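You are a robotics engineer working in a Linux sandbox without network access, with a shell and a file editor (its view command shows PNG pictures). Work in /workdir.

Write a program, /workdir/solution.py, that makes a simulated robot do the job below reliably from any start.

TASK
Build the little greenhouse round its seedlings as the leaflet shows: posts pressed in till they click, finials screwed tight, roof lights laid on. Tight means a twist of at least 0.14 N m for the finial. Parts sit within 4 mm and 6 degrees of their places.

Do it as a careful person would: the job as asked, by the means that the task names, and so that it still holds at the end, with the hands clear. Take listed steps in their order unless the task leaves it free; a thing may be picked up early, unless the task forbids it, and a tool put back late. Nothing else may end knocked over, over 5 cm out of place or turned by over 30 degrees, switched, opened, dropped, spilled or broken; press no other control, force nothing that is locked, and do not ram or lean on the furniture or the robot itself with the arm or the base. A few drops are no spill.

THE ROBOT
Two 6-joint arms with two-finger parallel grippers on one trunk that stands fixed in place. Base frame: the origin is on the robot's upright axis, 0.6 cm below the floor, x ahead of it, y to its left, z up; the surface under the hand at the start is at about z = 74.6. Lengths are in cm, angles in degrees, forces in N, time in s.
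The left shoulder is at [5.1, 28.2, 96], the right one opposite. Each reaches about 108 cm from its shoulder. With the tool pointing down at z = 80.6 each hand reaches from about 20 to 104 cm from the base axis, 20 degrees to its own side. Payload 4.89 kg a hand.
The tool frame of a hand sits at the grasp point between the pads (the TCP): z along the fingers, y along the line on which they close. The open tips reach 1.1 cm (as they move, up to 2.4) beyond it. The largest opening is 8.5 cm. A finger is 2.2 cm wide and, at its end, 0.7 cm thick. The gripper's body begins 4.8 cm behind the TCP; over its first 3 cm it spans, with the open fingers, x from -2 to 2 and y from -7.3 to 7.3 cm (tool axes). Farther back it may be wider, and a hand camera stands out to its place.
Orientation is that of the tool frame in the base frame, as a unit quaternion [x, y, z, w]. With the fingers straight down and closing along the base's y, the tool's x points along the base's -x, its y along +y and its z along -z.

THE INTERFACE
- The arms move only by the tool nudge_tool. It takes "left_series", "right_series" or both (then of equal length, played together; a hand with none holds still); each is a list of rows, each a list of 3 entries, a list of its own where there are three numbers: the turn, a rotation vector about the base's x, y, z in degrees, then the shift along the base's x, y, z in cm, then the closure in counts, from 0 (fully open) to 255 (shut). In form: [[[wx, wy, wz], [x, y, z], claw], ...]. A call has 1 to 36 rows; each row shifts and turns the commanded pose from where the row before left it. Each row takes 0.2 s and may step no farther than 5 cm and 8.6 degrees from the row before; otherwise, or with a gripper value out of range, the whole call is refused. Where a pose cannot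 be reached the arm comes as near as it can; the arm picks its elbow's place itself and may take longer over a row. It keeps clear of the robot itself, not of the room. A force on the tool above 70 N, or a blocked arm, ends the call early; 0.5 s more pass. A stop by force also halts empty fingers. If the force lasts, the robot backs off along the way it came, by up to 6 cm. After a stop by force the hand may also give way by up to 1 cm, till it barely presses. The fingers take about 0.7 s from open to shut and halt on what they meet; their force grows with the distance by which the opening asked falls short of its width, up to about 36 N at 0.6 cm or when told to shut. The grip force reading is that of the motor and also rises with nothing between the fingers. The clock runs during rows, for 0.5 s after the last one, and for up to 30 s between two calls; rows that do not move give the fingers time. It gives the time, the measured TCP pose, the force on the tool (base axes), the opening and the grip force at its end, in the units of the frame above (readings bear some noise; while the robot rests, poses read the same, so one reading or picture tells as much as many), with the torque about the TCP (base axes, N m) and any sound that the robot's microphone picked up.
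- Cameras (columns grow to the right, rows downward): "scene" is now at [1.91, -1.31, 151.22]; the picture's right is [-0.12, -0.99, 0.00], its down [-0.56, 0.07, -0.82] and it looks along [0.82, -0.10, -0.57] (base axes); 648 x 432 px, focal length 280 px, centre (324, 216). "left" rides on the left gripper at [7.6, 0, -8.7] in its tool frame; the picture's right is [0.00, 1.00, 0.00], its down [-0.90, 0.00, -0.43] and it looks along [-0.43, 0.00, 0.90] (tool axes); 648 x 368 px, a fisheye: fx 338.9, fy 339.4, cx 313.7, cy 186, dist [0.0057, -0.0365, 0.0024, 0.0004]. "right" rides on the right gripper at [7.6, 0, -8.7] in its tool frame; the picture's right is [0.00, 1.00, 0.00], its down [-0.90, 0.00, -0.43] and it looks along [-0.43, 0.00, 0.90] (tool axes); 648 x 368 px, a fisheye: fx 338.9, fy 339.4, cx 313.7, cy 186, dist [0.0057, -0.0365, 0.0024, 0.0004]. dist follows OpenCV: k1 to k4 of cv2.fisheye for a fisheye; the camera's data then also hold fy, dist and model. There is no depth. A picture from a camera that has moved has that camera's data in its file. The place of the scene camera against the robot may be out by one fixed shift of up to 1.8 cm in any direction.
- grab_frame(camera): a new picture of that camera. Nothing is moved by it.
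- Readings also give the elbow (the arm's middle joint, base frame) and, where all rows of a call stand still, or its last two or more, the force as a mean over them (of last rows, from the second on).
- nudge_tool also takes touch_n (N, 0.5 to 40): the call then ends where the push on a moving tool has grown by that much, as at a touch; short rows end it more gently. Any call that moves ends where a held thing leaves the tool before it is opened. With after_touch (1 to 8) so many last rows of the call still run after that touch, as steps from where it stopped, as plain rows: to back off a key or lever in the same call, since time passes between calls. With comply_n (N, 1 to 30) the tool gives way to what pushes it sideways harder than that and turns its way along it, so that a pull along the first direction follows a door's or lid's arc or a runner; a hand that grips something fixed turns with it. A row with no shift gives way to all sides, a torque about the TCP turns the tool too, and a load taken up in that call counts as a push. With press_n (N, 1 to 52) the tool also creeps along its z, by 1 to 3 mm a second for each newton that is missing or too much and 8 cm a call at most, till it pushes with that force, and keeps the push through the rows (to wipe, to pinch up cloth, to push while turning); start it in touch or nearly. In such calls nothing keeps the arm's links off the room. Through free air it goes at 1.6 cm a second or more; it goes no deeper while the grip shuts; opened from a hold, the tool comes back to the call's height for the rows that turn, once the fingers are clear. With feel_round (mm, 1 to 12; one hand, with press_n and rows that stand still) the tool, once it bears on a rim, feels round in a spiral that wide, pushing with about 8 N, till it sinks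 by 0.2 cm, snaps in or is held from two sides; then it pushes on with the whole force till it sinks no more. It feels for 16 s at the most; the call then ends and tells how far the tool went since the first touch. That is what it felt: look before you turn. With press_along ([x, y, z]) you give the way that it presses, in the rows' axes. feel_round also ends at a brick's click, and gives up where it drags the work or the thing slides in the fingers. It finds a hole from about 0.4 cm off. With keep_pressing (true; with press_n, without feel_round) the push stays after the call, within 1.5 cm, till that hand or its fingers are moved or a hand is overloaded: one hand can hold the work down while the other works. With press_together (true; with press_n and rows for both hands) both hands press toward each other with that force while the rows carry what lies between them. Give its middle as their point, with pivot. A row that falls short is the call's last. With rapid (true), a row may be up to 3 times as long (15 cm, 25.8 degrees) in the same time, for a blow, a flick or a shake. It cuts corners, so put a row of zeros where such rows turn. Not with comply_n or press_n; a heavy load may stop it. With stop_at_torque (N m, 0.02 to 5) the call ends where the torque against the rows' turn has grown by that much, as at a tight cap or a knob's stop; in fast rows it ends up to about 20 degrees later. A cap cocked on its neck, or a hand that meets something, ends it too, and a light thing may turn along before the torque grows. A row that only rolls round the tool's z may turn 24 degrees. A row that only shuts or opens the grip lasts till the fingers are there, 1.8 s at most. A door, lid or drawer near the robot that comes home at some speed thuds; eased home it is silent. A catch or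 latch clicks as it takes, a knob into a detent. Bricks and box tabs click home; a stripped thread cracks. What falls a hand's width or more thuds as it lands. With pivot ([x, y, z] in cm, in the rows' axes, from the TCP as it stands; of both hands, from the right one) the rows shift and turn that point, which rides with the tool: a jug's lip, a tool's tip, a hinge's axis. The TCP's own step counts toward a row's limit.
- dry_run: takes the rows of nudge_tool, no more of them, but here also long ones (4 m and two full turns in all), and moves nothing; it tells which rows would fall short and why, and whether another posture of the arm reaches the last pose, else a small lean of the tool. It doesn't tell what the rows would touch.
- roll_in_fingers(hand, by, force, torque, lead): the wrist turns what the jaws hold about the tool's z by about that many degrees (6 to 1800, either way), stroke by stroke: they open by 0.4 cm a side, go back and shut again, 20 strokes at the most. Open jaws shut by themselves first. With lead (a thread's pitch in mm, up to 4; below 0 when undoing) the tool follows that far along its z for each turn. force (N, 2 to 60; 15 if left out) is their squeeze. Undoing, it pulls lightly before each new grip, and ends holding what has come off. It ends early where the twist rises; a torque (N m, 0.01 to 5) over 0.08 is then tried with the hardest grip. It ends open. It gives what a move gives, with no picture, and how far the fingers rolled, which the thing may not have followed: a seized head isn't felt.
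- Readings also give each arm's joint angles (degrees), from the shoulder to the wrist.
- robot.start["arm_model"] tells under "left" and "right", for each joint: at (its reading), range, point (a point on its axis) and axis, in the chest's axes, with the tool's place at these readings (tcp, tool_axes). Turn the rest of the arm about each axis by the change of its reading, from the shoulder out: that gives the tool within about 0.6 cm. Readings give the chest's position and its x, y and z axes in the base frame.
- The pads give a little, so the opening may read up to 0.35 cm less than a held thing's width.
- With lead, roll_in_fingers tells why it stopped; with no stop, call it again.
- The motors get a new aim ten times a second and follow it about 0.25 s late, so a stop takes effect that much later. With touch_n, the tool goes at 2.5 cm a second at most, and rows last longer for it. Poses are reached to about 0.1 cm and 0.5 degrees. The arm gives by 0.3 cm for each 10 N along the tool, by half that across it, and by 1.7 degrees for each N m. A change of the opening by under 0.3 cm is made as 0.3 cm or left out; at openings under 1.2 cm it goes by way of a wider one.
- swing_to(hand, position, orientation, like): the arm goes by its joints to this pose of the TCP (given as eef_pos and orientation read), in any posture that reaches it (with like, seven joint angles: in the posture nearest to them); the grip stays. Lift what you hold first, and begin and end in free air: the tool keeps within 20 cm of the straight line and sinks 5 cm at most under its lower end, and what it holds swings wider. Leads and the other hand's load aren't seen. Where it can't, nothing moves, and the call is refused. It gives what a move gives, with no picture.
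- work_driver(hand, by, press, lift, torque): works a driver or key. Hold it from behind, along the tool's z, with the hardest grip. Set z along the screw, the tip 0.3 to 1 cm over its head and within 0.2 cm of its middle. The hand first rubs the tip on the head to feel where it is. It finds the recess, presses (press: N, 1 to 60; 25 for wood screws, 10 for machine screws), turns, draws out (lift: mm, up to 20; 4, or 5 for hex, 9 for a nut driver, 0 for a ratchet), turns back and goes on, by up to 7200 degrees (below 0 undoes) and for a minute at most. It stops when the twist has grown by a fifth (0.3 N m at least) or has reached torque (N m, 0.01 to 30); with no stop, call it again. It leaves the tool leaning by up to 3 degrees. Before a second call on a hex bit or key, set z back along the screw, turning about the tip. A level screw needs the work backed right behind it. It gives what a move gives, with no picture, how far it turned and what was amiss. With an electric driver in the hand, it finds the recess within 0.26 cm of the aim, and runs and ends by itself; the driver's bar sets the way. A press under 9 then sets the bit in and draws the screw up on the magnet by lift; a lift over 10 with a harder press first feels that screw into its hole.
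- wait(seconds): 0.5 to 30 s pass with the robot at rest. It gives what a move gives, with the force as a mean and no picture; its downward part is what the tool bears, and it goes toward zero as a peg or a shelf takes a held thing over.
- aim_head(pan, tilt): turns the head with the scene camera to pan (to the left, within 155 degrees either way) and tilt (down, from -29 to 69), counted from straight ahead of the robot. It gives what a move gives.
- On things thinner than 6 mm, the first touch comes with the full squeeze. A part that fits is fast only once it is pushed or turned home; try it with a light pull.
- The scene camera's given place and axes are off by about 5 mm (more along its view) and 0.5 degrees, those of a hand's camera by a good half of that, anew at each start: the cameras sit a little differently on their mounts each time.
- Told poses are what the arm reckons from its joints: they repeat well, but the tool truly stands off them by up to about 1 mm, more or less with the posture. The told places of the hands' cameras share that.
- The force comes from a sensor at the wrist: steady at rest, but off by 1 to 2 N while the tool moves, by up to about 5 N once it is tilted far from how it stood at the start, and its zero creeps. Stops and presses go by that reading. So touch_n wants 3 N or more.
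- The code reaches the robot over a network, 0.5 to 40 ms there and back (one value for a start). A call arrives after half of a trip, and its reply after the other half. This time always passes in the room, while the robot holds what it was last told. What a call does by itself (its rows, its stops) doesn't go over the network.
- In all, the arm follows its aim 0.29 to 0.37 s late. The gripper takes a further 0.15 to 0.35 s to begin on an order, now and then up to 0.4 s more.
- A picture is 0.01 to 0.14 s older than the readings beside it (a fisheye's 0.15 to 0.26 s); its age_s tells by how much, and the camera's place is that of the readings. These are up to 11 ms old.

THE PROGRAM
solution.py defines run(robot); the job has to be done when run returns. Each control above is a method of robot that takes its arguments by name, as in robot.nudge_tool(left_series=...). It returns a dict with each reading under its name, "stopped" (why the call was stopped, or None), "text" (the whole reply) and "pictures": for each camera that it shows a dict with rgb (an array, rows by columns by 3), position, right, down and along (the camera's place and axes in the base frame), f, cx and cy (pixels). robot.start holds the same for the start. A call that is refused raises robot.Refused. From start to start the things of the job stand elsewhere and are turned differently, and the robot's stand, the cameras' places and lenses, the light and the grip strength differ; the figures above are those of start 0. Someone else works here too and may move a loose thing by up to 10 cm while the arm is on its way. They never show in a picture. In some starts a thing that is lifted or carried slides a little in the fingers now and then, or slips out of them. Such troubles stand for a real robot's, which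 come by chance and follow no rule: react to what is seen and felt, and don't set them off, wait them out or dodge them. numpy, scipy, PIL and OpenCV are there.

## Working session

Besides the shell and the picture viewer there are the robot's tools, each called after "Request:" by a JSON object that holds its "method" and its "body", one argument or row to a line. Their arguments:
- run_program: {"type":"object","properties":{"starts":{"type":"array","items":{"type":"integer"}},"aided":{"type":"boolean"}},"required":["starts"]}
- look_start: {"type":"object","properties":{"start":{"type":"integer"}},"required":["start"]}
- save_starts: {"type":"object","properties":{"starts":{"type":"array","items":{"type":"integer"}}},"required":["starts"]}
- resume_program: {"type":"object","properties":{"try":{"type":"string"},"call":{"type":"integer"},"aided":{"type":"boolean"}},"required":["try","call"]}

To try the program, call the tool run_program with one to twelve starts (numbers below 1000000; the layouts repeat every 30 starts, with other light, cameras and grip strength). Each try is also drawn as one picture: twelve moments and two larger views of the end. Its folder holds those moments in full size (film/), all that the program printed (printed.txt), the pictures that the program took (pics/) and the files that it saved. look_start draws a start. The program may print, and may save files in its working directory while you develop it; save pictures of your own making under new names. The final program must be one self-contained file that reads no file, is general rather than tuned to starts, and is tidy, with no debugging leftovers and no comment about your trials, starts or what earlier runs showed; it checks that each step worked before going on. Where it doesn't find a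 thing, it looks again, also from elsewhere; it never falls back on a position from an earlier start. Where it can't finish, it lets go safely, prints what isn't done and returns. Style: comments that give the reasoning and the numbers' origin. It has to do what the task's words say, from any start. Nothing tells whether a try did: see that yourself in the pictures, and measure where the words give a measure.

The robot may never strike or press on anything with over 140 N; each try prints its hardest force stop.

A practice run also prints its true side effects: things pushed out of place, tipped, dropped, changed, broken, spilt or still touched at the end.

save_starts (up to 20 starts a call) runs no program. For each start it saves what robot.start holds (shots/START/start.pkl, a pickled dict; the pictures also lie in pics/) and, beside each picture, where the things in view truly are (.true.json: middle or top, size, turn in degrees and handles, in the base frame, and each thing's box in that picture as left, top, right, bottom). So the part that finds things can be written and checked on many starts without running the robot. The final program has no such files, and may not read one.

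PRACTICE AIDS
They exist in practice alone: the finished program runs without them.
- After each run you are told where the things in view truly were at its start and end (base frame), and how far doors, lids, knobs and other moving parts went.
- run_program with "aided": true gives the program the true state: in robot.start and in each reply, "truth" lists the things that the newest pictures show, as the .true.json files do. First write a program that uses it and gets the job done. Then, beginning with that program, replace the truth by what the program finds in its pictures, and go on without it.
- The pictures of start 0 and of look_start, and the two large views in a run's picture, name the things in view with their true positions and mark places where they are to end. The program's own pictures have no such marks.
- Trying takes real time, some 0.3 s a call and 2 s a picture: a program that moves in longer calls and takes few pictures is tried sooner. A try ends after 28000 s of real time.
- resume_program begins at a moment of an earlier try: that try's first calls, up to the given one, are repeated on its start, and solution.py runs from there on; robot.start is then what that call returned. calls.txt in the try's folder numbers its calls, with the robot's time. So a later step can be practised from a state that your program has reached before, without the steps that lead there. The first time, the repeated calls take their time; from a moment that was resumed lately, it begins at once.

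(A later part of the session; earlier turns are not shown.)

```bash
cd /workdir && cat src/70_job.py
```

```text
# ---------------------------------------------------------------- the job

KIT = ['beam', 'pane rack', 'post rack'] + 2 * ['gable'] + 2 * ['roof light'] + 5 * ['pot'] + 2 * ['finial']


class Builder:
    def __init__(self, robot):
        self.scene = Scene()
        self.hands = {name: Hand(robot, name) for name in SIDES}
        self.busy, self.house = 'left', None
        self.lost = None    # a thing that has to be found again before the work goes on
        self.homes = {}     # where things stood before they were slid
        self.outlooks = itertools.cycle(((0, 0), (6, -12), (-6, 12)))
        self.to_do = {kind: list(places) for kind, places in STEPS.items()}

    # ---- getting about

    def travel(self, hand, goal):
        """Goes up, across and down, as low as leaves 2 cm round the hand and its load."""
        points = gripper_points(hand.width, max(hand.width, 8.5 * (1 - hand.closure / 255)))
        if hand.load:
            points = np.vstack([points, apply(hand.load.local, hand.load.shape.rim)])
        things, start, goal = self.scene.others(hand), hand.T, within_reach(hand.side, goal)
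        best = -np.inf, None
        for rise, back in sorted(itertools.product(range(0, 27, 3), (0, 8, 16)), key=sum):
            top = min(start[2, 3], goal[2, 3]) + rise
            ends = [within_reach(hand.side, raised(T, max(0, top - T[2, 3]))) for T in (start, goal)]
            way = [ends[0], *[upright(-back) @ T for T in ends if back], ends[1]]
            least = min(room_round(things, hand.side, T, points)
                        for a, b in zip(way, way[1:]) for T in between(hand.side, a, b, 2))
            best = max(best, (least, way), key=lambda b: b[0])
            if least > 2:
                break
        if best[0] < 0.1:
            raise Trouble('there is no free way')
        hand.move(*best[1], goal)

    def park(self, hand):
        self.travel(hand, upright(38, 32 * hand.side, 106) @ DOWN)

    def use(self, name):
        """The hand of that name, with the other one out of its way."""
        if self.busy != name:
            self.park(self.hands['left' if name == 'right' else 'right'])
            self.busy = name
        return self.hands[name]

    def look_at(self, target, distance=44, name=None):
        hand = self.use(name or ('left' if target[1] > 0 else 'right'))
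        for tilt in range(0, 41, 5):
            # The part of the picture that the fingers leave free is centred 14 degrees off the tool's axis.
            T = pose(target, (0, -tilt, 0)) @ DOWN @ pose((0.24 * distance - 7.7, 0, 8.6 - 0.97 * distance))
            while apply(inv(self.scene.table.T), posture(hand.side, T)[2])[:, 1].min() < 8:
                T = upright(y=1) @ T
            if posture(hand.side, T)[0] < 79:
                break
        hand.closure = 0
        self.travel(hand, T)
        return hand.look()

    # ---- finding the things

    def look_all_over(self):
        """Pictures of the whole table, each time from somewhat other places."""
        rounds = {'right': ((14, 26), (42, 26), (40, 58), (16, 58)), 'left': ((14, 98), (38, 98), (38, 66), (16, 66))}
        corner = self.scene.table.T @ upright(*next(self.outlooks))
        return [self.look_at(apply(corner, (x, y, 0)), name=name) for name in rounds for x, y in rounds[name]]

    def survey(self):
        scene = self.scene = Scene()
        views, self.busy = [], 'left'
        for x, y in ((60, 22), (52, 28), (70, 20)):
            for hand in self.hands.values():
                hand.move(raised(hand.T, max(0, 104 - hand.T[2, 3])), upright(x, y * hand.side, 110) @ DOWN)
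                views.append(hand.look())
            if scene.find_table(views, 74.6):
                break
        else:
            raise Trouble('the table is not seen')
        views += self.look_all_over()
        self.house = scene.add('plinth', views, height=0.8)
        if not self.house:
            raise Trouble('the plinth is not seen')
        scene.find_table(views, self.house.T[2, 3])
        scene.calibrate(views)
        scene.find_bystanders(views)
        missing = [kind for kind in KIT if not scene.add(kind, views)]
        if missing:
            views += self.look_all_over()
        for kind in missing:
            if not scene.add(kind, views):
                raise Trouble(f'a {kind} is not seen')
        scene.calibrate(views)

    def play_of(self, thing):
        """How far off a thing is likely to be. What doesn't stand on the table top may also lean."""
        lean = 0.6 * bool(thing.parent or thing.T[2, 3] > self.scene.level + 0.4)
        return np.array([0.15, 0.15, 0.03 * (thing is self.house), lean, lean, 0.75])

    def track(self, thing, views):
        if not self.scene.follow(thing, views, self.play_of(thing)):
            self.lost = thing
            raise Trouble(f'the {thing.kind} is not where it was')

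    def look_round(self, thing, distance):
        centre = self.scene.area(thing, 1)[0]
        return [self.look_at(centre + (x * distance, y, 0), distance, self.busy) for x, y in ((0, 0), (-0.2, 12), (0.15, -12))]

    def search(self, thing, views):
        """Looks for a thing near where it was, then all over the table; a closer look has to bear out the find."""
        scene, before = self.scene, thing.T
        for within in (18, None):
            for seek in (scene.seek, scene.seek_fallen)[:1 + (thing.kind in STEPS)]:
                if seek(thing, views, within) and seek(thing, self.look_round(thing, 24 + thing.shape.radius), 3):
                    return True
                thing.T = before
            views = within and self.look_all_over()

    def find_again(self, thing):
        """Looks from three sides at where a thing was, and measures all that stands there."""
        scene, views = self.scene, self.look_round(thing, 44)
        near = [t for t in scene.others(thing) if norm((t.middle - thing.middle)[:2]) < 18
                and t.kind in HANDLING and t.parent is not self.house]

        def gone(t):
            lean = 2 * self.play_of(t)[3]
            return not scene.follow(t, views, (0.15, 0.15, 0 if t.parent else 0.1 * lean, lean, lean, 1))

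        missing = [t for t in [*near, thing] if gone(t)]
        for rack in {t.parent for t in missing} - {None}:
            if all(t in missing for t in family(rack, scene.things)[1:]) and self.search(rack, views):
                missing = [t for t in missing if t.parent is not rack]
        for t in missing:
            t.attach(None)
            if not self.search(t, views):
                raise Trouble(f'a {t.kind} is not seen')

    # ---- handling

    def grasp(self, part, carry):
        """Shuts the fingers on a part, and returns the hand."""
        hand, grasp, width = self.use(carry.arm), carry.take_turn @ carry.grasp.T, carry.grasp.width
        before = part.T @ grasp
        way_out = -before[:3, 2] if part.toppled else part.T[:3, 2]
        hand.ask_for(width + 1.4)
        self.travel(hand, pose(8 * way_out) @ before)
        # The part may be moved while the hand is on its way, so it looks again just before going in.
        for _ in range(2):
            self.track(part, [hand.look()])
            goal = part.T @ grasp
            if norm((goal - before)[:3, 3]) > 0.8:
                raise Trouble(f'the {part.kind} has moved')
            hand.move(within_reach(hand.side, pose(APPROACH * way_out) @ goal))
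        self.lost = part
        part.tried.append(carry.choice)
        if not hand.feel(goal, 0.4):
            hand.settle(goal, within=0.08)
        if norm((hand.T - goal)[:3, 3]) > 0.5:
            hand.move(pose(4 * way_out) @ hand.T)
            raise Trouble(f'the arm meets something on its way to the {part.kind}')
        hand.open_to(0)
        if abs(hand.width - width) > min(0.35, width / 2):
            self.let_go(hand)
            raise Trouble(f'the fingers have missed the {part.kind}')
        self.lost = None
        return hand

    def pick_up(self, part, carry):
        hand = self.grasp(part, carry)
        start, rack = hand.origin = part.T @ carry.take_turn, part.parent
        # The pads centre the part between them and square it with their faces.
        off = inv(hand.T) @ start @ carry.grasp.T
        part.parent, hand.load = hand, part
        part.local = hand.grip = pose(off[:3, 3] * (1, 0, 1), turn_of(off) * (0, 1, 0)) @ inv(carry.grasp.T)
        # A part that leans in its rack is straightened, or it would jam there and take the rack along.
        straight = upright(*part.T[:3, 3], yaw_of(part.T)) @ inv(part.local) if rack else hand.T
        # A pane that sits wrong in the house has to be drawn out of its grooves.
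        lift = APPROACH if rack else max(APPROACH, HANDLING[part.kind].entry + 1)
        hand.move(straight, within_reach(hand.side, raised(straight, lift)), step=1.5)
        return hand

    def let_go(self, hand, parent=None):
        if hand.load:
            hand.load.attach(parent)
        hand.load = hand.origin = None
        if hand.closure == 255:
            hand.open_to(hand.width + 1)
        hand.move(within_reach(hand.side, raised(hand.T, APPROACH)), step=1.5)

    def put_down(self, hand, spot, parent=None):
        part = hand.load
        goal = spot @ inv(part.local)
        self.travel(hand, raised(goal, 3))
        hand.settle(within_reach(hand.side, raised(goal, 2.5)), within=0.1)
        hand.feel(raised(goal, 0.5), 0.5) or hand.feel(raised(goal, -0.5))
        self.let_go(hand, parent)
        part.T = spot

    def recover(self):
        """After a step that failed: frees the hand, and finds what has got lost."""
        hand = self.hands[self.busy]
        part, origin = hand.load, hand.origin
        if part:
            hand.order('wait', seconds=0.5)     # by now emptied fingers have shut
            if hand.empty or not origin:
                self.lost = part
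                self.let_go(hand)
                if origin and norm((part.T - origin[0])[:2, 3]) < 2:
                    part.parent, part.T = origin[1], origin[0]
                elif origin:
                    part.T = upright(*part.T[:2, 3], self.scene.level, yaw_of(part.T))
            else:
                self.put_down(hand, *origin)
        if self.lost:
            self.find_again(self.lost)
            self.lost = None

    def persist(self, step, *args):
        for tries_left in reversed(range(6)):
            try:
                self.recover()
                return step(*args)
            except Trouble as trouble:
                print(f'{trouble}; {"trying again" if tries_left else "giving up"}')
                if not tries_left:
                    raise GivenUp(trouble) from None

    # ---- making room and bringing things within reach

    def set_aside(self, part, goals, avoid):
        spot = spare_place(self.scene, part, goals, avoid)
        if spot is None:
            self.lost = part
            raise Trouble(f'the {part.kind} cannot be brought within reach')
        carry = Carry(self.scene, part, part.T, spot, busy=self.busy)
        self.put_down(self.pick_up(part, carry), spot @ carry.put_turn)

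    def slide(self, thing, handle, site):
        """Slides the plinth or the pane rack over the table, after clearing its way."""
        if site is None:
            raise Trouble(f'there is no room to move the {thing.kind}')
        if np.allclose(site, thing.T):
            return
        met, swept = in_the_way(self.scene, thing, site)
        for part in met:
            house = site if thing is self.house else self.house.T
            self.persist(self.set_aside, part, house @ np.array(STEPS[part.kind]), swept)
        carry = Carry(self.scene, handle, handle.T, site @ inv(thing.T) @ handle.T, slide=True, busy=self.busy)
        if carry.cost == np.inf:
            raise Trouble(f'there is no room to take hold of the {thing.kind}')
        hand = self.grasp(handle, carry)
        self.homes.setdefault(thing, thing.T)
        thing.attach(hand)
        hand.load = thing
        blocked = hand.feel(site @ inv(thing.local), 0.5, 15)
        self.let_go(hand)
        self.find_again(thing)
        if blocked or norm((thing.T - site)[:3, 3]) > 1.2 or abs(yaw_of(inv(site) @ thing.T)) > 6:
            raise Trouble(f'the {thing.kind} does not slide')

    def place_plinth(self):
        self.slide(self.house, self.house, building_site(self.scene, self.house))

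    def place_rack(self, kind, places):
        spare = self.stock('short pane')
        racked = [pane for pane in spare if pane.parent]
        if not racked or not all(pane.parent for pane in self.stock(kind)):
            return
        handle = min(racked, key=lambda pane: pane.local[1, 3])
        rack = handle.parent
        home = self.homes.get(rack, rack.T)
        self.slide(rack, handle, rack_site(self.scene, handle, home, self.stock(kind), self.house.T @ places, len(spare) == 1))

    # ---- building

    def stock(self, kind):
        return [t for t in self.scene.all(kind) if t.parent is not self.house]

    def measure(self, hand, gauged=False):
        """One picture shows both the house and the held part, so the camera's errors drop out."""
        view, part, here = hand.look(), hand.load, hand.T
        part.local = hand.grip
        # A part can only pivot between the pads and slide along them, which its weight makes it do downward.
        pads = here @ upright(z=1.3)
        pads[:3, 0] = unit(np.cross(pads[:3, 1], (0, 0, 1)))
        pads[:3, 2] = np.cross(pads[:3, 0], pads[:3, 1])
        sag, sags = (0.01, ()) if gauged else (0.12, (0.35, 0.7, 1.05))
        pivot = 2.5 if 'pane' in part.kind else 1       # a pane is held far off its middle
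        if not self.scene.follow(part, [view], (0.1, 0.04, sag, 0.15, pivot, 0.15), pads, sags):
            raise Trouble(f'the {part.kind} has slid in the fingers')
        if not self.scene.follow(self.house, [view], (0.15, 0.15, 0, 0, 0, 0.75)):
            # Close up, the play between the roof's parts can spoil the match.
            hand.move(within_reach(hand.side, raised(here, 12)))
            self.track(self.house, [hand.look()])
            hand.move(here, step=2)

    def insert(self, hand, place):
        """Lowers the held part into its place, till it is felt to have gone all the way."""
        part = hand.load
        entry, pane = HANDLING[part.kind].entry, 'pane' in part.kind
        gauged = part.kind not in ('pot', 'roof light')                 # these two have play to spare
        rest = {'finial': 0.77, 'pot': 0.6}.get(part.kind, 0.3)         # a finial's thread takes it 0.6 above home
        way_in = unit(place[:3, 2] + (0, 0, 1))                         # a roof light has to pass the beam
        foot = part.shape.corners[part.shape.corners[:, 2] < 0.1]

        def goal(height, lean=np.eye(4)):
            return within_reach(hand.side, self.house.T @ pose(height * way_in) @ place @ lean @ inv(part.local))

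        def height():
            return (part.T - self.house.T @ place)[2, 3]

        self.travel(hand, goal(entry + 3))
        for _ in range(3):
            self.measure(hand)
            if gauged:
                # The camera looks along the way that parts slide in the fingers. So the part is first stood
                # on the rim beside its place: that tells how low it hangs, and how far it has to go.
                beside = upright(y=0.68) @ dipped(part, 0, 0.8 * pane)
                hand.move(goal(entry + 1.4, beside), step=1.5)
                if hand.feel(goal(entry - 0.6, beside)):
                    log('gauge', part.kind, height() - entry - beside[2, 3])
                    part.T = raised(part.T, entry + beside[2, 3] - height())
                    hand.grip = part.local
            hand.move(goal(entry + 0.6), step=1.5)
            self.measure(hand, gauged)
            hand.settle(goal(entry + 0.4), apply(part.local, foot))
            if pane:
                # A pane has 1 mm of play along its length. So the corner that is seen dips into its groove
                # with room to spare, and is pushed lightly home there before the other one comes down.
                hand.move(goal(entry + 0.25, dipped(part, -0.17, 0.8)))
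                if not hand.feel(goal(entry - 0.4, dipped(part, -0.17, 0.8))) or height() < entry + 0.25:
                    hand.move(goal(entry - 0.4, dipped(part, 0.1, 0.8)))
                    hand.feel(goal(entry - 0.5, dipped(part, 0.1, 0)))
                    if not hand.feel(goal(entry - 0.8)) or height() < entry - 0.3:
                        hand.feel(goal(0.5), 0.5, 8)
            elif not hand.feel(goal(entry - 0.6)):
                hand.feel(goal(-0.5))
            # A firmer push gets past chamfers and friction; failing that, the hand feels round for the way in.
            # A pane that stands on a post would only pivot in the fingers.
            for _ in range(0 if pane and height() > entry - 0.3 else 3):
                before = height()
                log('height', height())
                if before > 0.3:
                    hand.feel(goal(-0.8), 0.3, 10)
                if before - height() < 0.15:
                    break
            if height() > rest and not pane:
                hand.play([hand.T] * 2, press_n=8, feel_round=3, press_along=[0, 0, -1])
                hand.move(raised(hand.T, 0.5))      # takes off the 8 N that the arm has given way to
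                hand.feel(raised(hand.T, -entry - 0.8), 0.2, 6)
            log('height', height())
            if height() < rest + 0.3 * (not gauged):
                return
            hand.move(goal(entry + 3), step=1.5)
        raise Trouble(f'the {part.kind} does not go in')

    def press_home(self, hand):
        for force in (22, 32, 40):
            if 'snap' not in hand.sounds:
                hand.feel(raised(hand.T, -3), 0.25, force)
        # Without a click it is drawn out again, unless it holds against that light pull.
        if 'snap' not in hand.sounds and not hand.feel(raised(hand.T, 2), 0.2, 3):
            raise Trouble('the post does not click')

    def screw_tight(self, hand):
        """The thread has six turns of 1 mm, so a twist that rises before five are done means a jam."""
        part, start, turns = hand.load, hand.T, 0
        hand.load = None
        for _ in range(10):
            # 0.2 N m leaves the wrist sensor's error of 0.03 well above the 0.14 asked for.
            reply = hand.order('roll_in_fingers', hand=hand.name, by=800, force=20, torque=0.2, lead=1)
            turns += reply['fingers rolled'] / 360
            tight = 'torque asked for' in str(reply['stopped'])
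            hand.ask_for(hand.width)
            if hand.empty or tight:
                break
            hand.settle(raised(start, 0.15 - 0.1 * min(turns, 6)), within=0.08)
        if not hand.empty and not (tight and turns > 5):
            for _ in range(4):
                if hand.order('roll_in_fingers', hand=hand.name, by=-900, force=30, lead=-1)['stopped']:
                    break
            hand.open_to(0)
        hand.load = part
        if not (tight and turns > 5):
            raise Trouble('the finial does not screw tight')

    def inspect(self, hand, part, place):
        """Looks from the side, where a part that rides up at one end shows it; in doubt, from more sides."""
        views = []
        for offset in ((0, 15 * hand.side, 0), (-12, 0, 0), (0, -15 * hand.side, 0)):
            part.local = place
            views.append(self.look_at(part.middle + offset, 27, hand.name))
            self.scene.follow(self.house, views, self.play_of(self.house))
            log('inspect', part.kind)
            seen = self.scene.follow(part, views, (0.05, 0.05, 0.15, 0.5, 1, 0.3), part.T)
            off = apply(part.local, part.shape.corners) - apply(place, part.shape.corners)
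            # The least that a part can ride up on is a gable's lip, 0.65 cm high.
            if seen and norm(off.mean(0)) < 0.36 and norm(off, axis=1).max() < 0.6:
                part.local = place
                return
        part.attach(None)
        self.lost = part
        raise Trouble(f'the {part.kind} does not sit right')

    def install(self, kind, place):
        def best():
            goal, parts = self.house.T @ place, self.stock(kind)
            astray = [part for part in parts if part.toppled or norm((part.T - goal)[:2, 3]) < 2.5]
            return min(((Carry(self.scene, part, part.T, goal, building=True, busy=self.busy), part)
                        for part in astray or parts), key=lambda pair: pair[0].cost)

        carry, part = best()
        for _ in range(3):      # to turn it round, to stand it up, and to bring it nearer
            if carry.cost == np.inf and not part.parent:
                self.set_aside(part, [self.house.T @ place], footprint(self.scene, [self.house]))
                carry, part = best()
        if carry.cost == np.inf:
            self.lost = part
            raise Trouble(f'the {kind} cannot be brought to its place')
        hand = self.pick_up(part, carry)
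        hand.sounds = ''
        self.insert(hand, place @ carry.put_turn)
        if kind == 'post':
            self.press_home(hand)
        if kind == 'finial':
            self.screw_tight(hand)
        self.let_go(hand, self.house)
        part.local = place
        if kind not in ('post', 'finial'):
            self.inspect(hand, part, place)

    def build(self):
        self.persist(self.survey)
        self.persist(self.place_plinth)
        for kind, places in self.to_do.items():
            if kind != 'pot':
                # The far places come first: nothing is in front of them yet, and the rack may still be turned.
                places.sort(key=lambda place: -norm((self.house.T @ place)[:3, 3] - arm_base(1)))
            while places:
                if 'pane' in kind:
                    self.persist(self.place_rack, kind, np.array(places))
                self.persist(self.install, kind, places[0])
                del places[0]

    def finish(self):
        """Puts down what a hand may still hold, and takes the hands clear."""
        hand = self.hands[self.busy]
        with contextlib.suppress(Trouble):
            self.recover()
        with contextlib.suppress(Trouble):
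            if hand.load:
                hand.feel(raised(hand.T, -30), 0.5)
                self.let_go(hand)
        with contextlib.suppress(Trouble):
            self.park(hand)


def dipped(pane, shift, rise):
    """A pane shifted along its length, with its hind corner raised."""
    half = pane.shape.corners[:, 0].max()
    return pose((half + shift, 0, 0), (0, np.degrees(rise / (2 * half)), 0)) @ upright(-half)


def run(robot):
    builder = Builder(robot)
    try:
        builder.build()
        print('The greenhouse is built.')
    except GivenUp as trouble:
        left = ', '.join(f'{len(places)} x {kind}' for kind, places in builder.to_do.items() if places)
        print(f'Not finished, since {trouble}. Still to be fitted: {left}.')
    builder.finish()
```

```bash
cd /workdir && cat dev/e4.py dev/e6.py dev/wrap.py dev/drop.sh dev/build.py dev/sub.py dev/lib.py dev/t19.py dev/tr.sh dev/sum.py dev/seg.sh dev/vm.py
```

```text
_run=run; _print=print
def print(*a,**k):
    if 'file' not in k: log('!!',*a)
    else: _print(*a,**k)
_pers=Builder.persist
def _p(self,step,*a):
    checkpoint(self,step.__name__); return _pers(self,step,*a)
Builder.persist=_p
def run(robot):
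    _run(Spy(robot))
# drop test: parts are let fall on purpose, then have to be found and fitted
_run=run; _print=print
def print(*a,**k):
    if 'file' not in k: log('!!',*a)
    else: _print(*a,**k)
_R=None; _ARM=[None]; _done={}
_pers=Builder.persist
def _p(self,step,*a):
    checkpoint(self,step.__name__)
    try: return _pers(self,step,*a)
    except GivenUp:
        if not a or not isinstance(a[0],str) or a[0] not in SKIP: raise
        h=self.hands[self.busy]
        if h.load: raise
        bad=[t for t in self.stock(a[0]) if t in _done]
        log('!! SKIPPED',a[0],len(bad)); self.lost=None
        for t in bad: t.kind='junk '+t.kind
Builder.persist=_p
_pick=Builder.pick_up
def _pk2(self,part,carry):
    hand=_pick(self,part,carry)
    if part not in _done and _R.random()<DROPS.get(part.kind,0):
        _done[part]=1; _ARM[0]=hand
        if _R.random()<LOW: _drop(hand,[raised(hand.T,-1)]*3,1)
    return hand
Builder.pick_up=_pk2
def _drop(hand,way,k):
    _ARM[0]=None; way=way[:k+2]; c=int(255*(1-(hand.width+1.2)/8.5))
    rows=[[turn_of(b@inv(a)).tolist(),(b-a)[:3,3].tolist(),255 if i<k else c] for i,(a,b) in enumerate(zip([hand.T,*way],way))]
    hand.order('nudge_tool',**{hand.name+'_series':rows}); log('!! DROPPED',hand.load.kind,'from',hand.load.T[:3,3])
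    hand.order('nudge_tool',**{hand.name+'_series':[[[0,0,0],[0,0,2],c]]*2+[[[0,0,0],[0,0,0],255]]})
    raise Trouble('slipped out')
_mv=Hand.move
def _mv2(self,*st,step=3.5):
    if _ARM[0] is self:
        way=[T for a,b in zip([self.T,*st],st) for T in between(self.side,a,b,step)]
        _drop(self,way,int(_R.integers(0,max(1,int(len(way)*.7)))))
    return _mv(self,*st,step=step)
Hand.move=_mv2
_fa=Builder.find_again
def _fa2(self,thing):
    try: _fa(self,thing)
    finally:
        N={'pot':'potted','post':'corner','beam':'ridge','plinth':'greenh'}.get(thing.kind,thing.kind)
        tr=[t for t in self.hands['left'].robot.truth or [] if t['name'].startswith(N)]
        t=min(tr,key=lambda t:norm(thing.middle-t['centre']),default=None)
        log('!! FOUND',thing.kind,thing.middle-(0,0,self.scene.level),'tilt %.0f'%np.degrees(np.arccos(thing.T[2,2]*.999999)),*(('err',thing.middle-t['centre'],'true',t['tilt']) if t else ()))
Builder.find_again=_fa2
def run(robot):
    global _R
    _R=np.random.default_rng(int(1e4*abs(np.sum(robot.start['left_eef_pos'])))+SEED)
    _run(Spy(robot))
_bi=Builder.__init__
def _b(self,robot):
    _bi(self,robot); self.to_do={k:v for k,v in self.to_do.items() if k in SKIP or not ONLY}
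Builder.__init__=_b

# ================= development wrapper (not part of the final program)
import pickle as _pk, base64 as _b64, time as _time, zlib as _z
np.set_printoptions(precision=2,suppress=True,linewidth=200)
_LOG=open('log.txt','w')
def log(*a): print(*a,file=_LOG,flush=True)
class Spy:
    def __init__(s,robot,n=0):
        s._r=robot; s.Refused=robot.Refused; s.n=n; s.start=robot.start; s._f=open('calls.pkl','wb')
        if 'left_eef_pos' not in s.start: s.start=s.wait(seconds=.5)
        _pk.dump(('start',{},{k:v for k,v in s.start.items() if k!='pictures'}),s._f)
    def __getattr__(s,name):
        def call(**k):
            r=getattr(s._r,name)(**k); s.n+=1; q=dict(r)
            if name=='grab_frame':
                p=dict(r['pictures'][k['camera']]); p['rgb']=cv2.imencode('.png',p['rgb'])[1]; q['pictures']={k['camera']:p}
                r['pictures'][k['camera']]['n']=s.n; log(s.n,'look',k['camera']); s.truth=r.get('truth')
            else:
                q.pop('pictures',None)
                h=k.get('hand') or ('left' if 'left_series' in k else 'right'); rows=k.get(h+'_series',[])
                extra=[x.replace("the force on the tool changed by as much as was asked; the commanded pose now lies on the row's line, as far along as the tool got",'TOUCH').replace("the force on the tool changed by as much as was asked; the commanded pose now lies on the row's line, as far along as th",'TOUCH')[:200] for x in r['text'].split('\n') if not x.startswith(('left_','right_','chest','head','time','left joints','right joints'))]
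                log(s.n,name[:5],h[0],len(rows),np.sum([a[1] for a in rows],0) if rows else '',rows[-1][2] if rows else '',{a:b for a,b in k.items() if 'series' not in a and a!='hand'} or '','t',r['time'],'p',r[h+'_eef_pos'],'F',r[h+'_force'],'T',r[h+'_wrist_torque'],'w',r[h+'_width'],*extra)
            _pk.dump((name,k,q),s._f); s._f.flush()
            return r
        return call
_vi=View.__init__
def _v(self,picture,hand): _vi(self,picture,hand); self.name=str(picture.get('n'))
View.__init__=_v
_refit=refit; _FITS=open('fits.pkl','wb')
def refit(thing,views,things,spread,about=None):
    state=[(t.kind,t.T,things.index(t.parent) if t.parent in things else None) for t in things]
    f=_refit(thing,views,things,spread,about)
    if len(views)<=3:
        v=views[0]; log('   fit',v.name,thing.kind,'held' if isinstance(thing.parent,Hand) else '',f.change,'+-',f.doubt,'share %.2f/%.2f of %d'%(f.share,f.weakest,f.count))
        _pk.dump(dict(n=int(v.name),ns=[int(w.name) for w in views],share=f.share,weakest=f.weakest,change=f.change,state=state,index=things.index(thing),spread=spread,about=about,mount=v.hand.mount,hand=v.hand.name,T=v.fingers.T,width=v.hand.width,after=thing.T),_FITS); _FITS.flush()
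    return f
def _trace(cls,name):
    fn=getattr(cls,name)
    def w(self,*a,**k):
        log('>>',name,*[x if isinstance(x,str) else x.kind+str(x.T[:3,3]) if isinstance(x,Thing) else '%s|%.0f'%(x[:3,3],yaw_of(x)) if np.shape(x)==(4,4) else '%s tilt %.0f cost %.1f'%(x.arm,x.grasp.tilt,x.cost) if isinstance(x,Carry) and x.cost<np.inf else '' for x in a])
        return fn(self,*a,**k)
    setattr(cls,name,w)
for _n in ('survey','find_again','grasp','insert','set_aside','put_down','slide','install','let_go'): _trace(Builder,_n)
def checkpoint(b,name):
    th=b.scene.things; up=lambda t: t.parent.name if isinstance(t.parent,Hand) else th.index(t.parent) if t.parent else None
    d=dict(n=b.hands['left'].robot.n,things=[(t.kind,t.local.tolist(),up(t)) for t in th],busy=b.busy,hands={n:(h.mount.tolist(),h.closure) for n,h in b.hands.items()})
    open('cp_%d.txt'%d['n'],'w').write(repr(d)); log('## checkpoint',b.hands['left'].robot.n,name)
def restore(robot,d):
    b=Builder(Spy(robot,d['n'])); th=b.scene.things=[Thing(k,np.array(T)) for k,T,p in d['things']]; b.scene.table=th[0]; b.house=th[1]; b.busy=d['busy']
    for t,(k,T,p) in zip(th,d['things']):
        if isinstance(p,str): t.parent=b.hands[p]; b.hands[p].load=t
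        elif p: t.parent=th[p]
    for n,(m,c) in d['hands'].items(): b.hands[n].mount=np.array(m); b.hands[n].closure=c
    return b
#!/bin/bash
# drop.sh "python settings"
(cat /workdir/dev/e6.py; echo "$1") > /tmp/e6.py; python /workdir/dev/build.py /tmp/e6.py
import glob,sys
# build.py [main.py [checkpoint]] : final program if no argument
s=''.join(open(f).read() for f in sorted(glob.glob('/workdir/src/*.py')))
if len(sys.argv)>1:
    s+=open('/workdir/dev/wrap.py').read()
    if len(sys.argv)>2: s+='CP='+open(sys.argv[2]).read()+'\n'
    s+=open(sys.argv[1]).read()
open('/workdir/solution.py','w').write(s.rstrip()+'\n'); compile(s,'s','exec')
def sub(f,a,b,n=1):
    f=[x for x in __import__('glob').glob('/workdir/src/'+f+'*')+__import__('glob').glob('/workdir/'+f)][0]
    s=open(f).read(); assert a in s,(f,a); open(f,'w').write(s.replace(a,b,n))
import glob,pickle,json,os,sys,time
for _f in sorted(glob.glob('/workdir/src/*.py')): exec(compile(open(_f).read(),_f,'exec'))
from PIL import Image
def log(*a): pass
np.set_printoptions(precision=3,suppress=True,linewidth=200)
class H:
    def __init__(s,name,mount=None): s.name=name; s.mount=np.eye(4) if mount is None else mount
def load(f,hands):
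    d=pickle.load(open(f,'rb')); h=hands[d['hand']]; l=d['last']; n=d['hand']
    h.T=pose(l[n+'_eef_pos'],Rotation.from_quat(l[n+'_orientation']).as_rotvec(degrees=True)); h.width=l[n+'_width']
    v=View(d['pic'],h); v.d=d; v.name=f.split('/')[-1][:-4]; return v
def hands0(): return {'left':H('left',np.load('/workdir/dev/mL0.npy')),'right':H('right',np.load('/workdir/dev/mR0.npy'))}
def hands(): return {'left':H('left'),'right':H('right')}
def overlay(v,outlines,s=2,crop=None,gam=.75):
    im=(255*(v.rgb/255.)**gam).astype(np.uint8)
    os_=[o for o in outlines if o.view is v and len(o.points)]
    if crop and os_:
        P=np.vstack([o.pixels for o in os_]); c=(P.min(0)+P.max(0))/2; W,Hh=crop
        s=min(8,W/(np.ptp(P[:,0])+24),Hh/(np.ptp(P[:,1])+24)); off=np.array([W/2,Hh/2])-c*s
    elif crop: W,Hh=crop; s=W/648; off=np.zeros(2)
    else: W,Hh=int(648*s),int(368*s); off=np.zeros(2)
    im=cv2.warpAffine(im,np.array([[s,0,off[0]],[0,s,off[1]]]),(W,Hh),flags=cv2.INTER_CUBIC)
    for o in os_:
        d=o.offsets(); w=(o.strength*np.exp(-.5*((o.places-d[:,None])/.8)**2)).max(1)
        for p,k in zip(v.project(apply(o.thing.T,o.points))*s+off,w):
            cv2.circle(im,(int(p[0]*16),int(p[1]*16)),20,(0,255,255) if k>.15 else (255,0,255),-1,cv2.LINE_AA,4)
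    cv2.putText(im,getattr(v,'name',''),(3,14),0,.5,(255,255,0),1)
    return im
def save(ims,cols,f='/workdir/view/m.png'):
    Hh=max(i.shape[0] for i in ims);W=max(i.shape[1] for i in ims)
    ims=[np.pad(i,((0,Hh-i.shape[0]),(0,W-i.shape[1]),(0,0))) for i in ims]
    while len(ims)%cols: ims.append(ims[0]*0)
    Image.fromarray(np.vstack([np.hstack(ims[i:i+cols]) for i in range(0,len(ims),cols)])).save(f)
def truths(s):
    seen={}
    for f in glob.glob(f'/workdir/shots/{s}/pics/*.true.json'):
        for t in json.load(open(f))['things']: seen[(t['name'],tuple(np.round(t['centre'])))]=t
    for f in glob.glob(f'/workdir/runs/007_start{s}/S*.pkl'):
        for t in pickle.load(open(f,'rb'))['truth'] or []: seen[(t['name'],tuple(np.round(t['centre'])))]=t
    return list(seen.values())
from scipy.spatial import cKDTree
def shape_mode():
    """outline points follow a rebuilt shape"""
    def offsets(self):
        if not len(self.points): return np.zeros(0)
        P=self.thing.shape.edges[:,:3]; d,i=cKDTree(P).query(self.points)
        Q=np.where((d<.03)[:,None],P[i],self.points)
        return dot(self.view.project(apply(self.thing.T,Q))-self.pixels,self.across)
    Outline.offsets=offsets
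def flat(z): return Thing('table',upright(0,0,z),shape=Shape(box('table',(40,130),100,(-2,-.5))))
def wire(v,ths,crop=(660,400),gam=.75):
    im=(255*(v.rgb/255.)**gam).astype(np.uint8); L=[]
    for t in ths:
        e=t.shape.edges; s=e[:,:3]-apply(inv(t.T),v.T[:3,3]); e=e[(dot(s,e[:,6:9])<0)|(dot(s,e[:,9:12])<0)]
        L.append(v.project(apply(t.T,e[:,:3])))
    P=np.vstack(L); P=P[v.shows(P)]; c=(P.min(0)+P.max(0))/2; W,Hh=crop
    s=min(10,W/(np.ptp(P[:,0])+24),Hh/(np.ptp(P[:,1])+24)); off=np.array([W/2,Hh/2])-c*s
    im=cv2.warpAffine(im,np.array([[s,0,off[0]],[0,s,off[1]]]),(W,Hh),flags=cv2.INTER_CUBIC)
    for p in P*s+off: cv2.circle(im,(int(p[0]*16),int(p[1]*16)),16,(0,255,255),-1,cv2.LINE_AA,4)
    cv2.putText(im,getattr(v,'name',''),(3,14),0,.5,(255,255,0),1)
    return im
def ortho(v,T,xr,yr,res):
    X,Y=np.meshgrid(np.arange(xr[0],xr[1],res),np.arange(yr[1],yr[0],-res))
    uv=v.project(apply(T,np.stack([X,Y,0*X],-1))).astype(np.float32)
    from vis0 import grid
    return grid(cv2.remap(v.rgb,uv,None,cv2.INTER_CUBIC),xr,yr,res)
NAME={'greenhouse plinth':'plinth','potted seedling':'pot','corner post':'post','ridge beam':'beam'}
def true_things(s):
    tr=truths(s); Z=[t for t in tr if 'plinth' in t['name']][0]['centre'][2]-1.2; things=[]
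    for t in tr:
        k=NAME.get(t['name'],t['name'])
        if k in SHAPES: things.append(Thing(k,upright(*t['centre'][:2],Z+{'post':1.7,'long pane':.6,'short pane':.6}.get(k,0),t['yaw']+(90 if k=='gable' else 0))))
    return Z,things
def rays_of(v,uv):
    m=(np.asarray(uv,float)-v.centre)/v.focal; d=np.hypot(m[...,0],m[...,1])+1e-9; th=d.copy()
    for _ in range(8): th=d/np.polyval(v.lens,th*th)
    return np.concatenate([m*(np.sin(th)/d)[...,None],np.cos(th)[...,None]],-1)@v.T[:3,:3].T
def stream(f):
    out=[]
    with open(f,'rb') as h:
        while True:
            try: out.append(pickle.load(h))
            except EOFError: return out
class Run:
    def __init__(s,name):
        s.dir=sorted(glob.glob(f'/workdir/runs/{name}*'))[0] if not os.path.isdir(f'/workdir/runs/{name}') else f'/workdir/runs/{name}'
        s.calls=stream(s.dir+'/calls.pkl'); s.fits=stream(s.dir+'/fits.pkl')
        first=[int(l.split()[0]) for l in open(s.dir+'/log.txt') if l[0].isdigit()][0]; s.off=first-1
    def reply(s,n): return s.calls[n-s.off][2]
    def view(s,n,mount=None):
        name,k,q=s.calls[n-s.off]; p=dict(q['pictures'][k['camera']]); p['rgb']=cv2.imdecode(p['rgb'],1); c=k['camera']
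        m=n
        while c+'_eef_pos' not in s.reply(m): m-=1
        l=s.reply(m)
        if mount is None:
            f=[f for f in s.fits if f['hand']==c]; mount=min(f,key=lambda f:abs(f['n']-n))['mount'] if f else np.eye(4)
        h=H(c,mount); h.T=pose(l[c+'_eef_pos'],Rotation.from_quat(l[c+'_orientation']).as_rotvec(degrees=True)); h.width=l[c+'_width']
        v=View(p,h); v.name=str(n); return v
    def state(s,f):
        th=[Thing(k,T) for k,T,p in f['state']]
        for t,(k,T,p) in zip(th,f['state']):
            if p is not None: t.attach(th[p])
        return th,th[f['index']]
def scene_of(f):
    d=eval(open(f).read()); sc=Scene(); th=sc.things=[Thing(k,np.array(T)) for k,T,p in d['things']]; sc.table=th[0]
    for t,(k,T,p) in zip(th,d['things']):
        if p and not isinstance(p,str): t.parent=th[p]
    return sc
def plan_view(sc,name='',extra=(),s=6):
    im=np.full((72*s,120*s,3),255,np.uint8); Ti=inv(sc.table.T)
    px=lambda P:(np.stack([118-apply(Ti,P)[...,1],66-apply(Ti,P)[...,0]],-1)*s).astype(np.int32)
    for t in sc.things[1:]:
        c={'plinth':(160,60,40),'pot':(230,120,60),'finial':(200,170,0),'roof light':(120,120,120)}.get(t.kind,(0,0,255) if 'pane' in t.kind else (0,140,60))
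        cv2.polylines(im,[cv2.convexHull(px(apply(t.T,t.shape.corners)))],True,c,1,cv2.LINE_AA)
    for t in extra: cv2.polylines(im,[cv2.convexHull(px(apply(t.T,t.shape.corners)))],True,(255,0,255),1,cv2.LINE_AA)
    cv2.polylines(im,[px(apply(sc.table.T,np.array([(0,120,0),(0,0,0),(66,0,0)])))],False,(0,0,0),1)
    for side in (1,-1):
        a=np.linspace(-1.3,1.3,60); cv2.polylines(im,[px(arm_base(side)+90*np.stack([np.cos(a),np.sin(a),0*a],-1))],False,(200,200,200),1)
    cv2.putText(im,str(name),(3,14),0,.5,(0,0,0),1); return im
import sys; sys.path.insert(0,'/workdir/dev')
from lib import *
def scene_at(name,n):
    r=Run(name); f=[f for f in r.fits if f['n']<=n][-1]; th,p=r.state(f); p.T=f['after']; sc=Scene(); sc.things=th; sc.table=th[0]; return sc,p
SHAPES['junk pot']=SHAPES['pot']
if __name__=='__main__':
  for a in sys.argv[1:]:
    name,n=a.split(':'); sc,p=scene_at(name,int(n)); h=HANDLING[p.kind]; e=efforts(sc,p.kind,[p.T])[0]
    print(a,p.kind,p.middle,p.T[:3,2])
    for g,gr in enumerate(h.grasps):
        for k,side in enumerate((1,-1)):
            t=e[k,g].argmin()
            if e[k,g,t]<np.inf:
                T=p.T@h.turns[t]@gr.T; P=gripper_points(gr.width,gr.width+1.4)
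                print('  ',g,gr.tilt,side,'%.1f'%e[k,g,t],[(x.kind,round(float(room_round([x],side,T,P)),2)) for x in sc.others(p) if room_round([x],side,T,P)<.3],end=';')
    print()
    if os.environ.get("S"): t0=time.time(); s=spare_place(sc,p,[sc.things[1].T@STEPS[p.kind][0]],footprint(sc,[sc.things[1]])); print('\n ->',s is not None and (s[:3,3],s[:3,2]),time.time()-t0)
#!/bin/bash
# tr.sh RUNPREFIX: troubles with call numbers
for d in /workdir/runs/$1*; do echo "== ${d##*start}"; awk '/^[0-9]/{n=$1} /^!!/{print n":"substr($0,4)} /^>> set_aside/{print n":aside"} /^>> insert/{print n":ins"} /leant|thud/{print n":"(($0~/leant/)?"LEANT":"thud")}' $d/log.txt | sed -e 's/; trying again//' -e 's/the //g' -e 's/  */ /g' -e 's/\[ /[/g' -e '/slipped out$/{/has/!d}' -e 's/DROPPED \(.*\) from.*/DROP \1/' -e 's/\([0-9]\.[0-9]\)[0-9]/\1/g' | tr '\n' '|'; echo; done
# sum.py RUNPREFIX: troubles, screwing, gauge stats
import sys,glob,re,collections,numpy as np
G=collections.defaultdict(list); Hh=collections.defaultdict(list)
for d in sorted(glob.glob(f'/workdir/runs/{sys.argv[1]}*'),key=lambda d:int(d.split('start')[-1])):
    L=open(d+'/log.txt').read().split('\n'); n=0; out=[]; kind=None; last=None; deg=0; fr=[]; insp=collections.Counter()
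    for l in L:
        if l[:1].isdigit(): n=int(l.split()[0])
        if l.startswith('>> install'): kind=re.match(r'>> install ([a-z ]*) \[',l)[1]; deg=0; k=0
        if l.startswith('gauge'): G[kind].append((float(l.split()[-1]),d.split('start')[-1],n))
        if l.startswith('height'): last=float(l.split()[1])
        if l.startswith('>> let_go') and last is not None: Hh[kind].append(last); last=None
        if l.startswith('inspect'):
            k+=1
            if k>1: out.append(f'{n}:relook {kind}')
        if 'feel_round' in l: out.append(f'{n}:feel_round {kind} {last:.2f}')
        if 'thud' in l or 'crack' in l: out.append(f'{n}:'+l[l.index('heard'):][:20])
        m=re.search(r'fingers rolled: (-?[\d.]+)',l)
        if m:
            deg+=float(m[1])
            if 'stopped' in l: out.append('%d%s'%(deg,'T' if 'asked for' in l else l[l.index('stopped'):]))
        if l.startswith('!!'): out.append(f'{n}:'+l[3:].replace('; trying again','').replace('The greenhouse is built.','BUILT').replace('the ','')[:110])
    print(d.split('start')[-1],' | '.join(out))
for k in Hh:
    g=np.array([a[0] for a in G[k]] or [0]); h=np.array(Hh[k])
    print('%-10s gauge %.2f..%.2f..%.2f final %.2f..%.2f..%.2f'%(k,g.min(),np.median(g),g.max(),h.min(),np.median(h),h.max()),[('%.2f'%a,b,c) for a,b,c in G[k] if abs(a)>.3])
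#!/bin/bash
awk -v a=$2 -v b=$3 '/^[0-9]/{n=$1} n>=a && n<=b' /workdir/runs/$1/log.txt | grep -av '^[0-9]* look' | sed -e 's/+- \[[^]]*\]//' -e "s/{'touch_n': \([0-9]*\)}/tn\1/" -e 's/stopped in row \([0-9]*\) ([a-z]* hand): /r\1 /' -e 's/  */ /g' -e 's/\[ /[/g' -e 's/, / /g' -e 's/ T \[[^]]*\]//' -e 's/ t [0-9.]* p/ p/' -e 's/nudge //' -e 's/share //' | cut -c1-${4:-150}
# vm.py run:n run:n ... overlays from several runs
import sys; sys.path.insert(0,'/workdir/dev')
from lib import *
ims=[]; R={}
for a in sys.argv[1:]:
    name,n,*z=a.split(':'); n=int(n); r=R[name]=R.get(name) or Run(name)
    v=r.view(n); os_=[]; fs=[f for f in r.fits if n in f['ns']]
    if z and z[0]!='z': fs=[f for f in fs if f['state'][f['index']][0].startswith(z[0])]
    if fs:
        th,_=r.state(fs[-1])
        for i in {f['index'] for f in fs}: th[i].T=max([f for f in fs if f['index']==i],key=lambda f:f['share'])['after']
        for i in {f['index'] for f in fs}: os_+=[Outline(v,t,th,4) for t in family(th[i],th) if t is th[i] or t.kind!='pot']
    ims.append(overlay(v,os_,1.15,(500,400) if z else None))
save(ims,min(3 if z else 2,len(ims)))
```

```bash
cd /workdir && cat runs/01[3-7]*/log.txt | grep -ao 'stopped[^|]*' | sed -e 's/in row [0-9]* ([a-z]* hand)//' -e 's/[0-9][0-9.]*/N/g' | cut -c1-170 | sort | uniq -c | sort -rn | head -30
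```

```text
    692 stopped : TOUCH
     27 stopped: the twist at the wrist rose to the torque asked for
     12 stopped : it sank and bears again, or is held from two sides; the commanded pose is now the measured one
      4 stopped : the held thing left the tool; the commanded pose is now the measured one
      3 stopped : the arm was blocked (forearm on something outside); the commanded pose is now the measured one
      1 stopped: the grip shut on nothing
```

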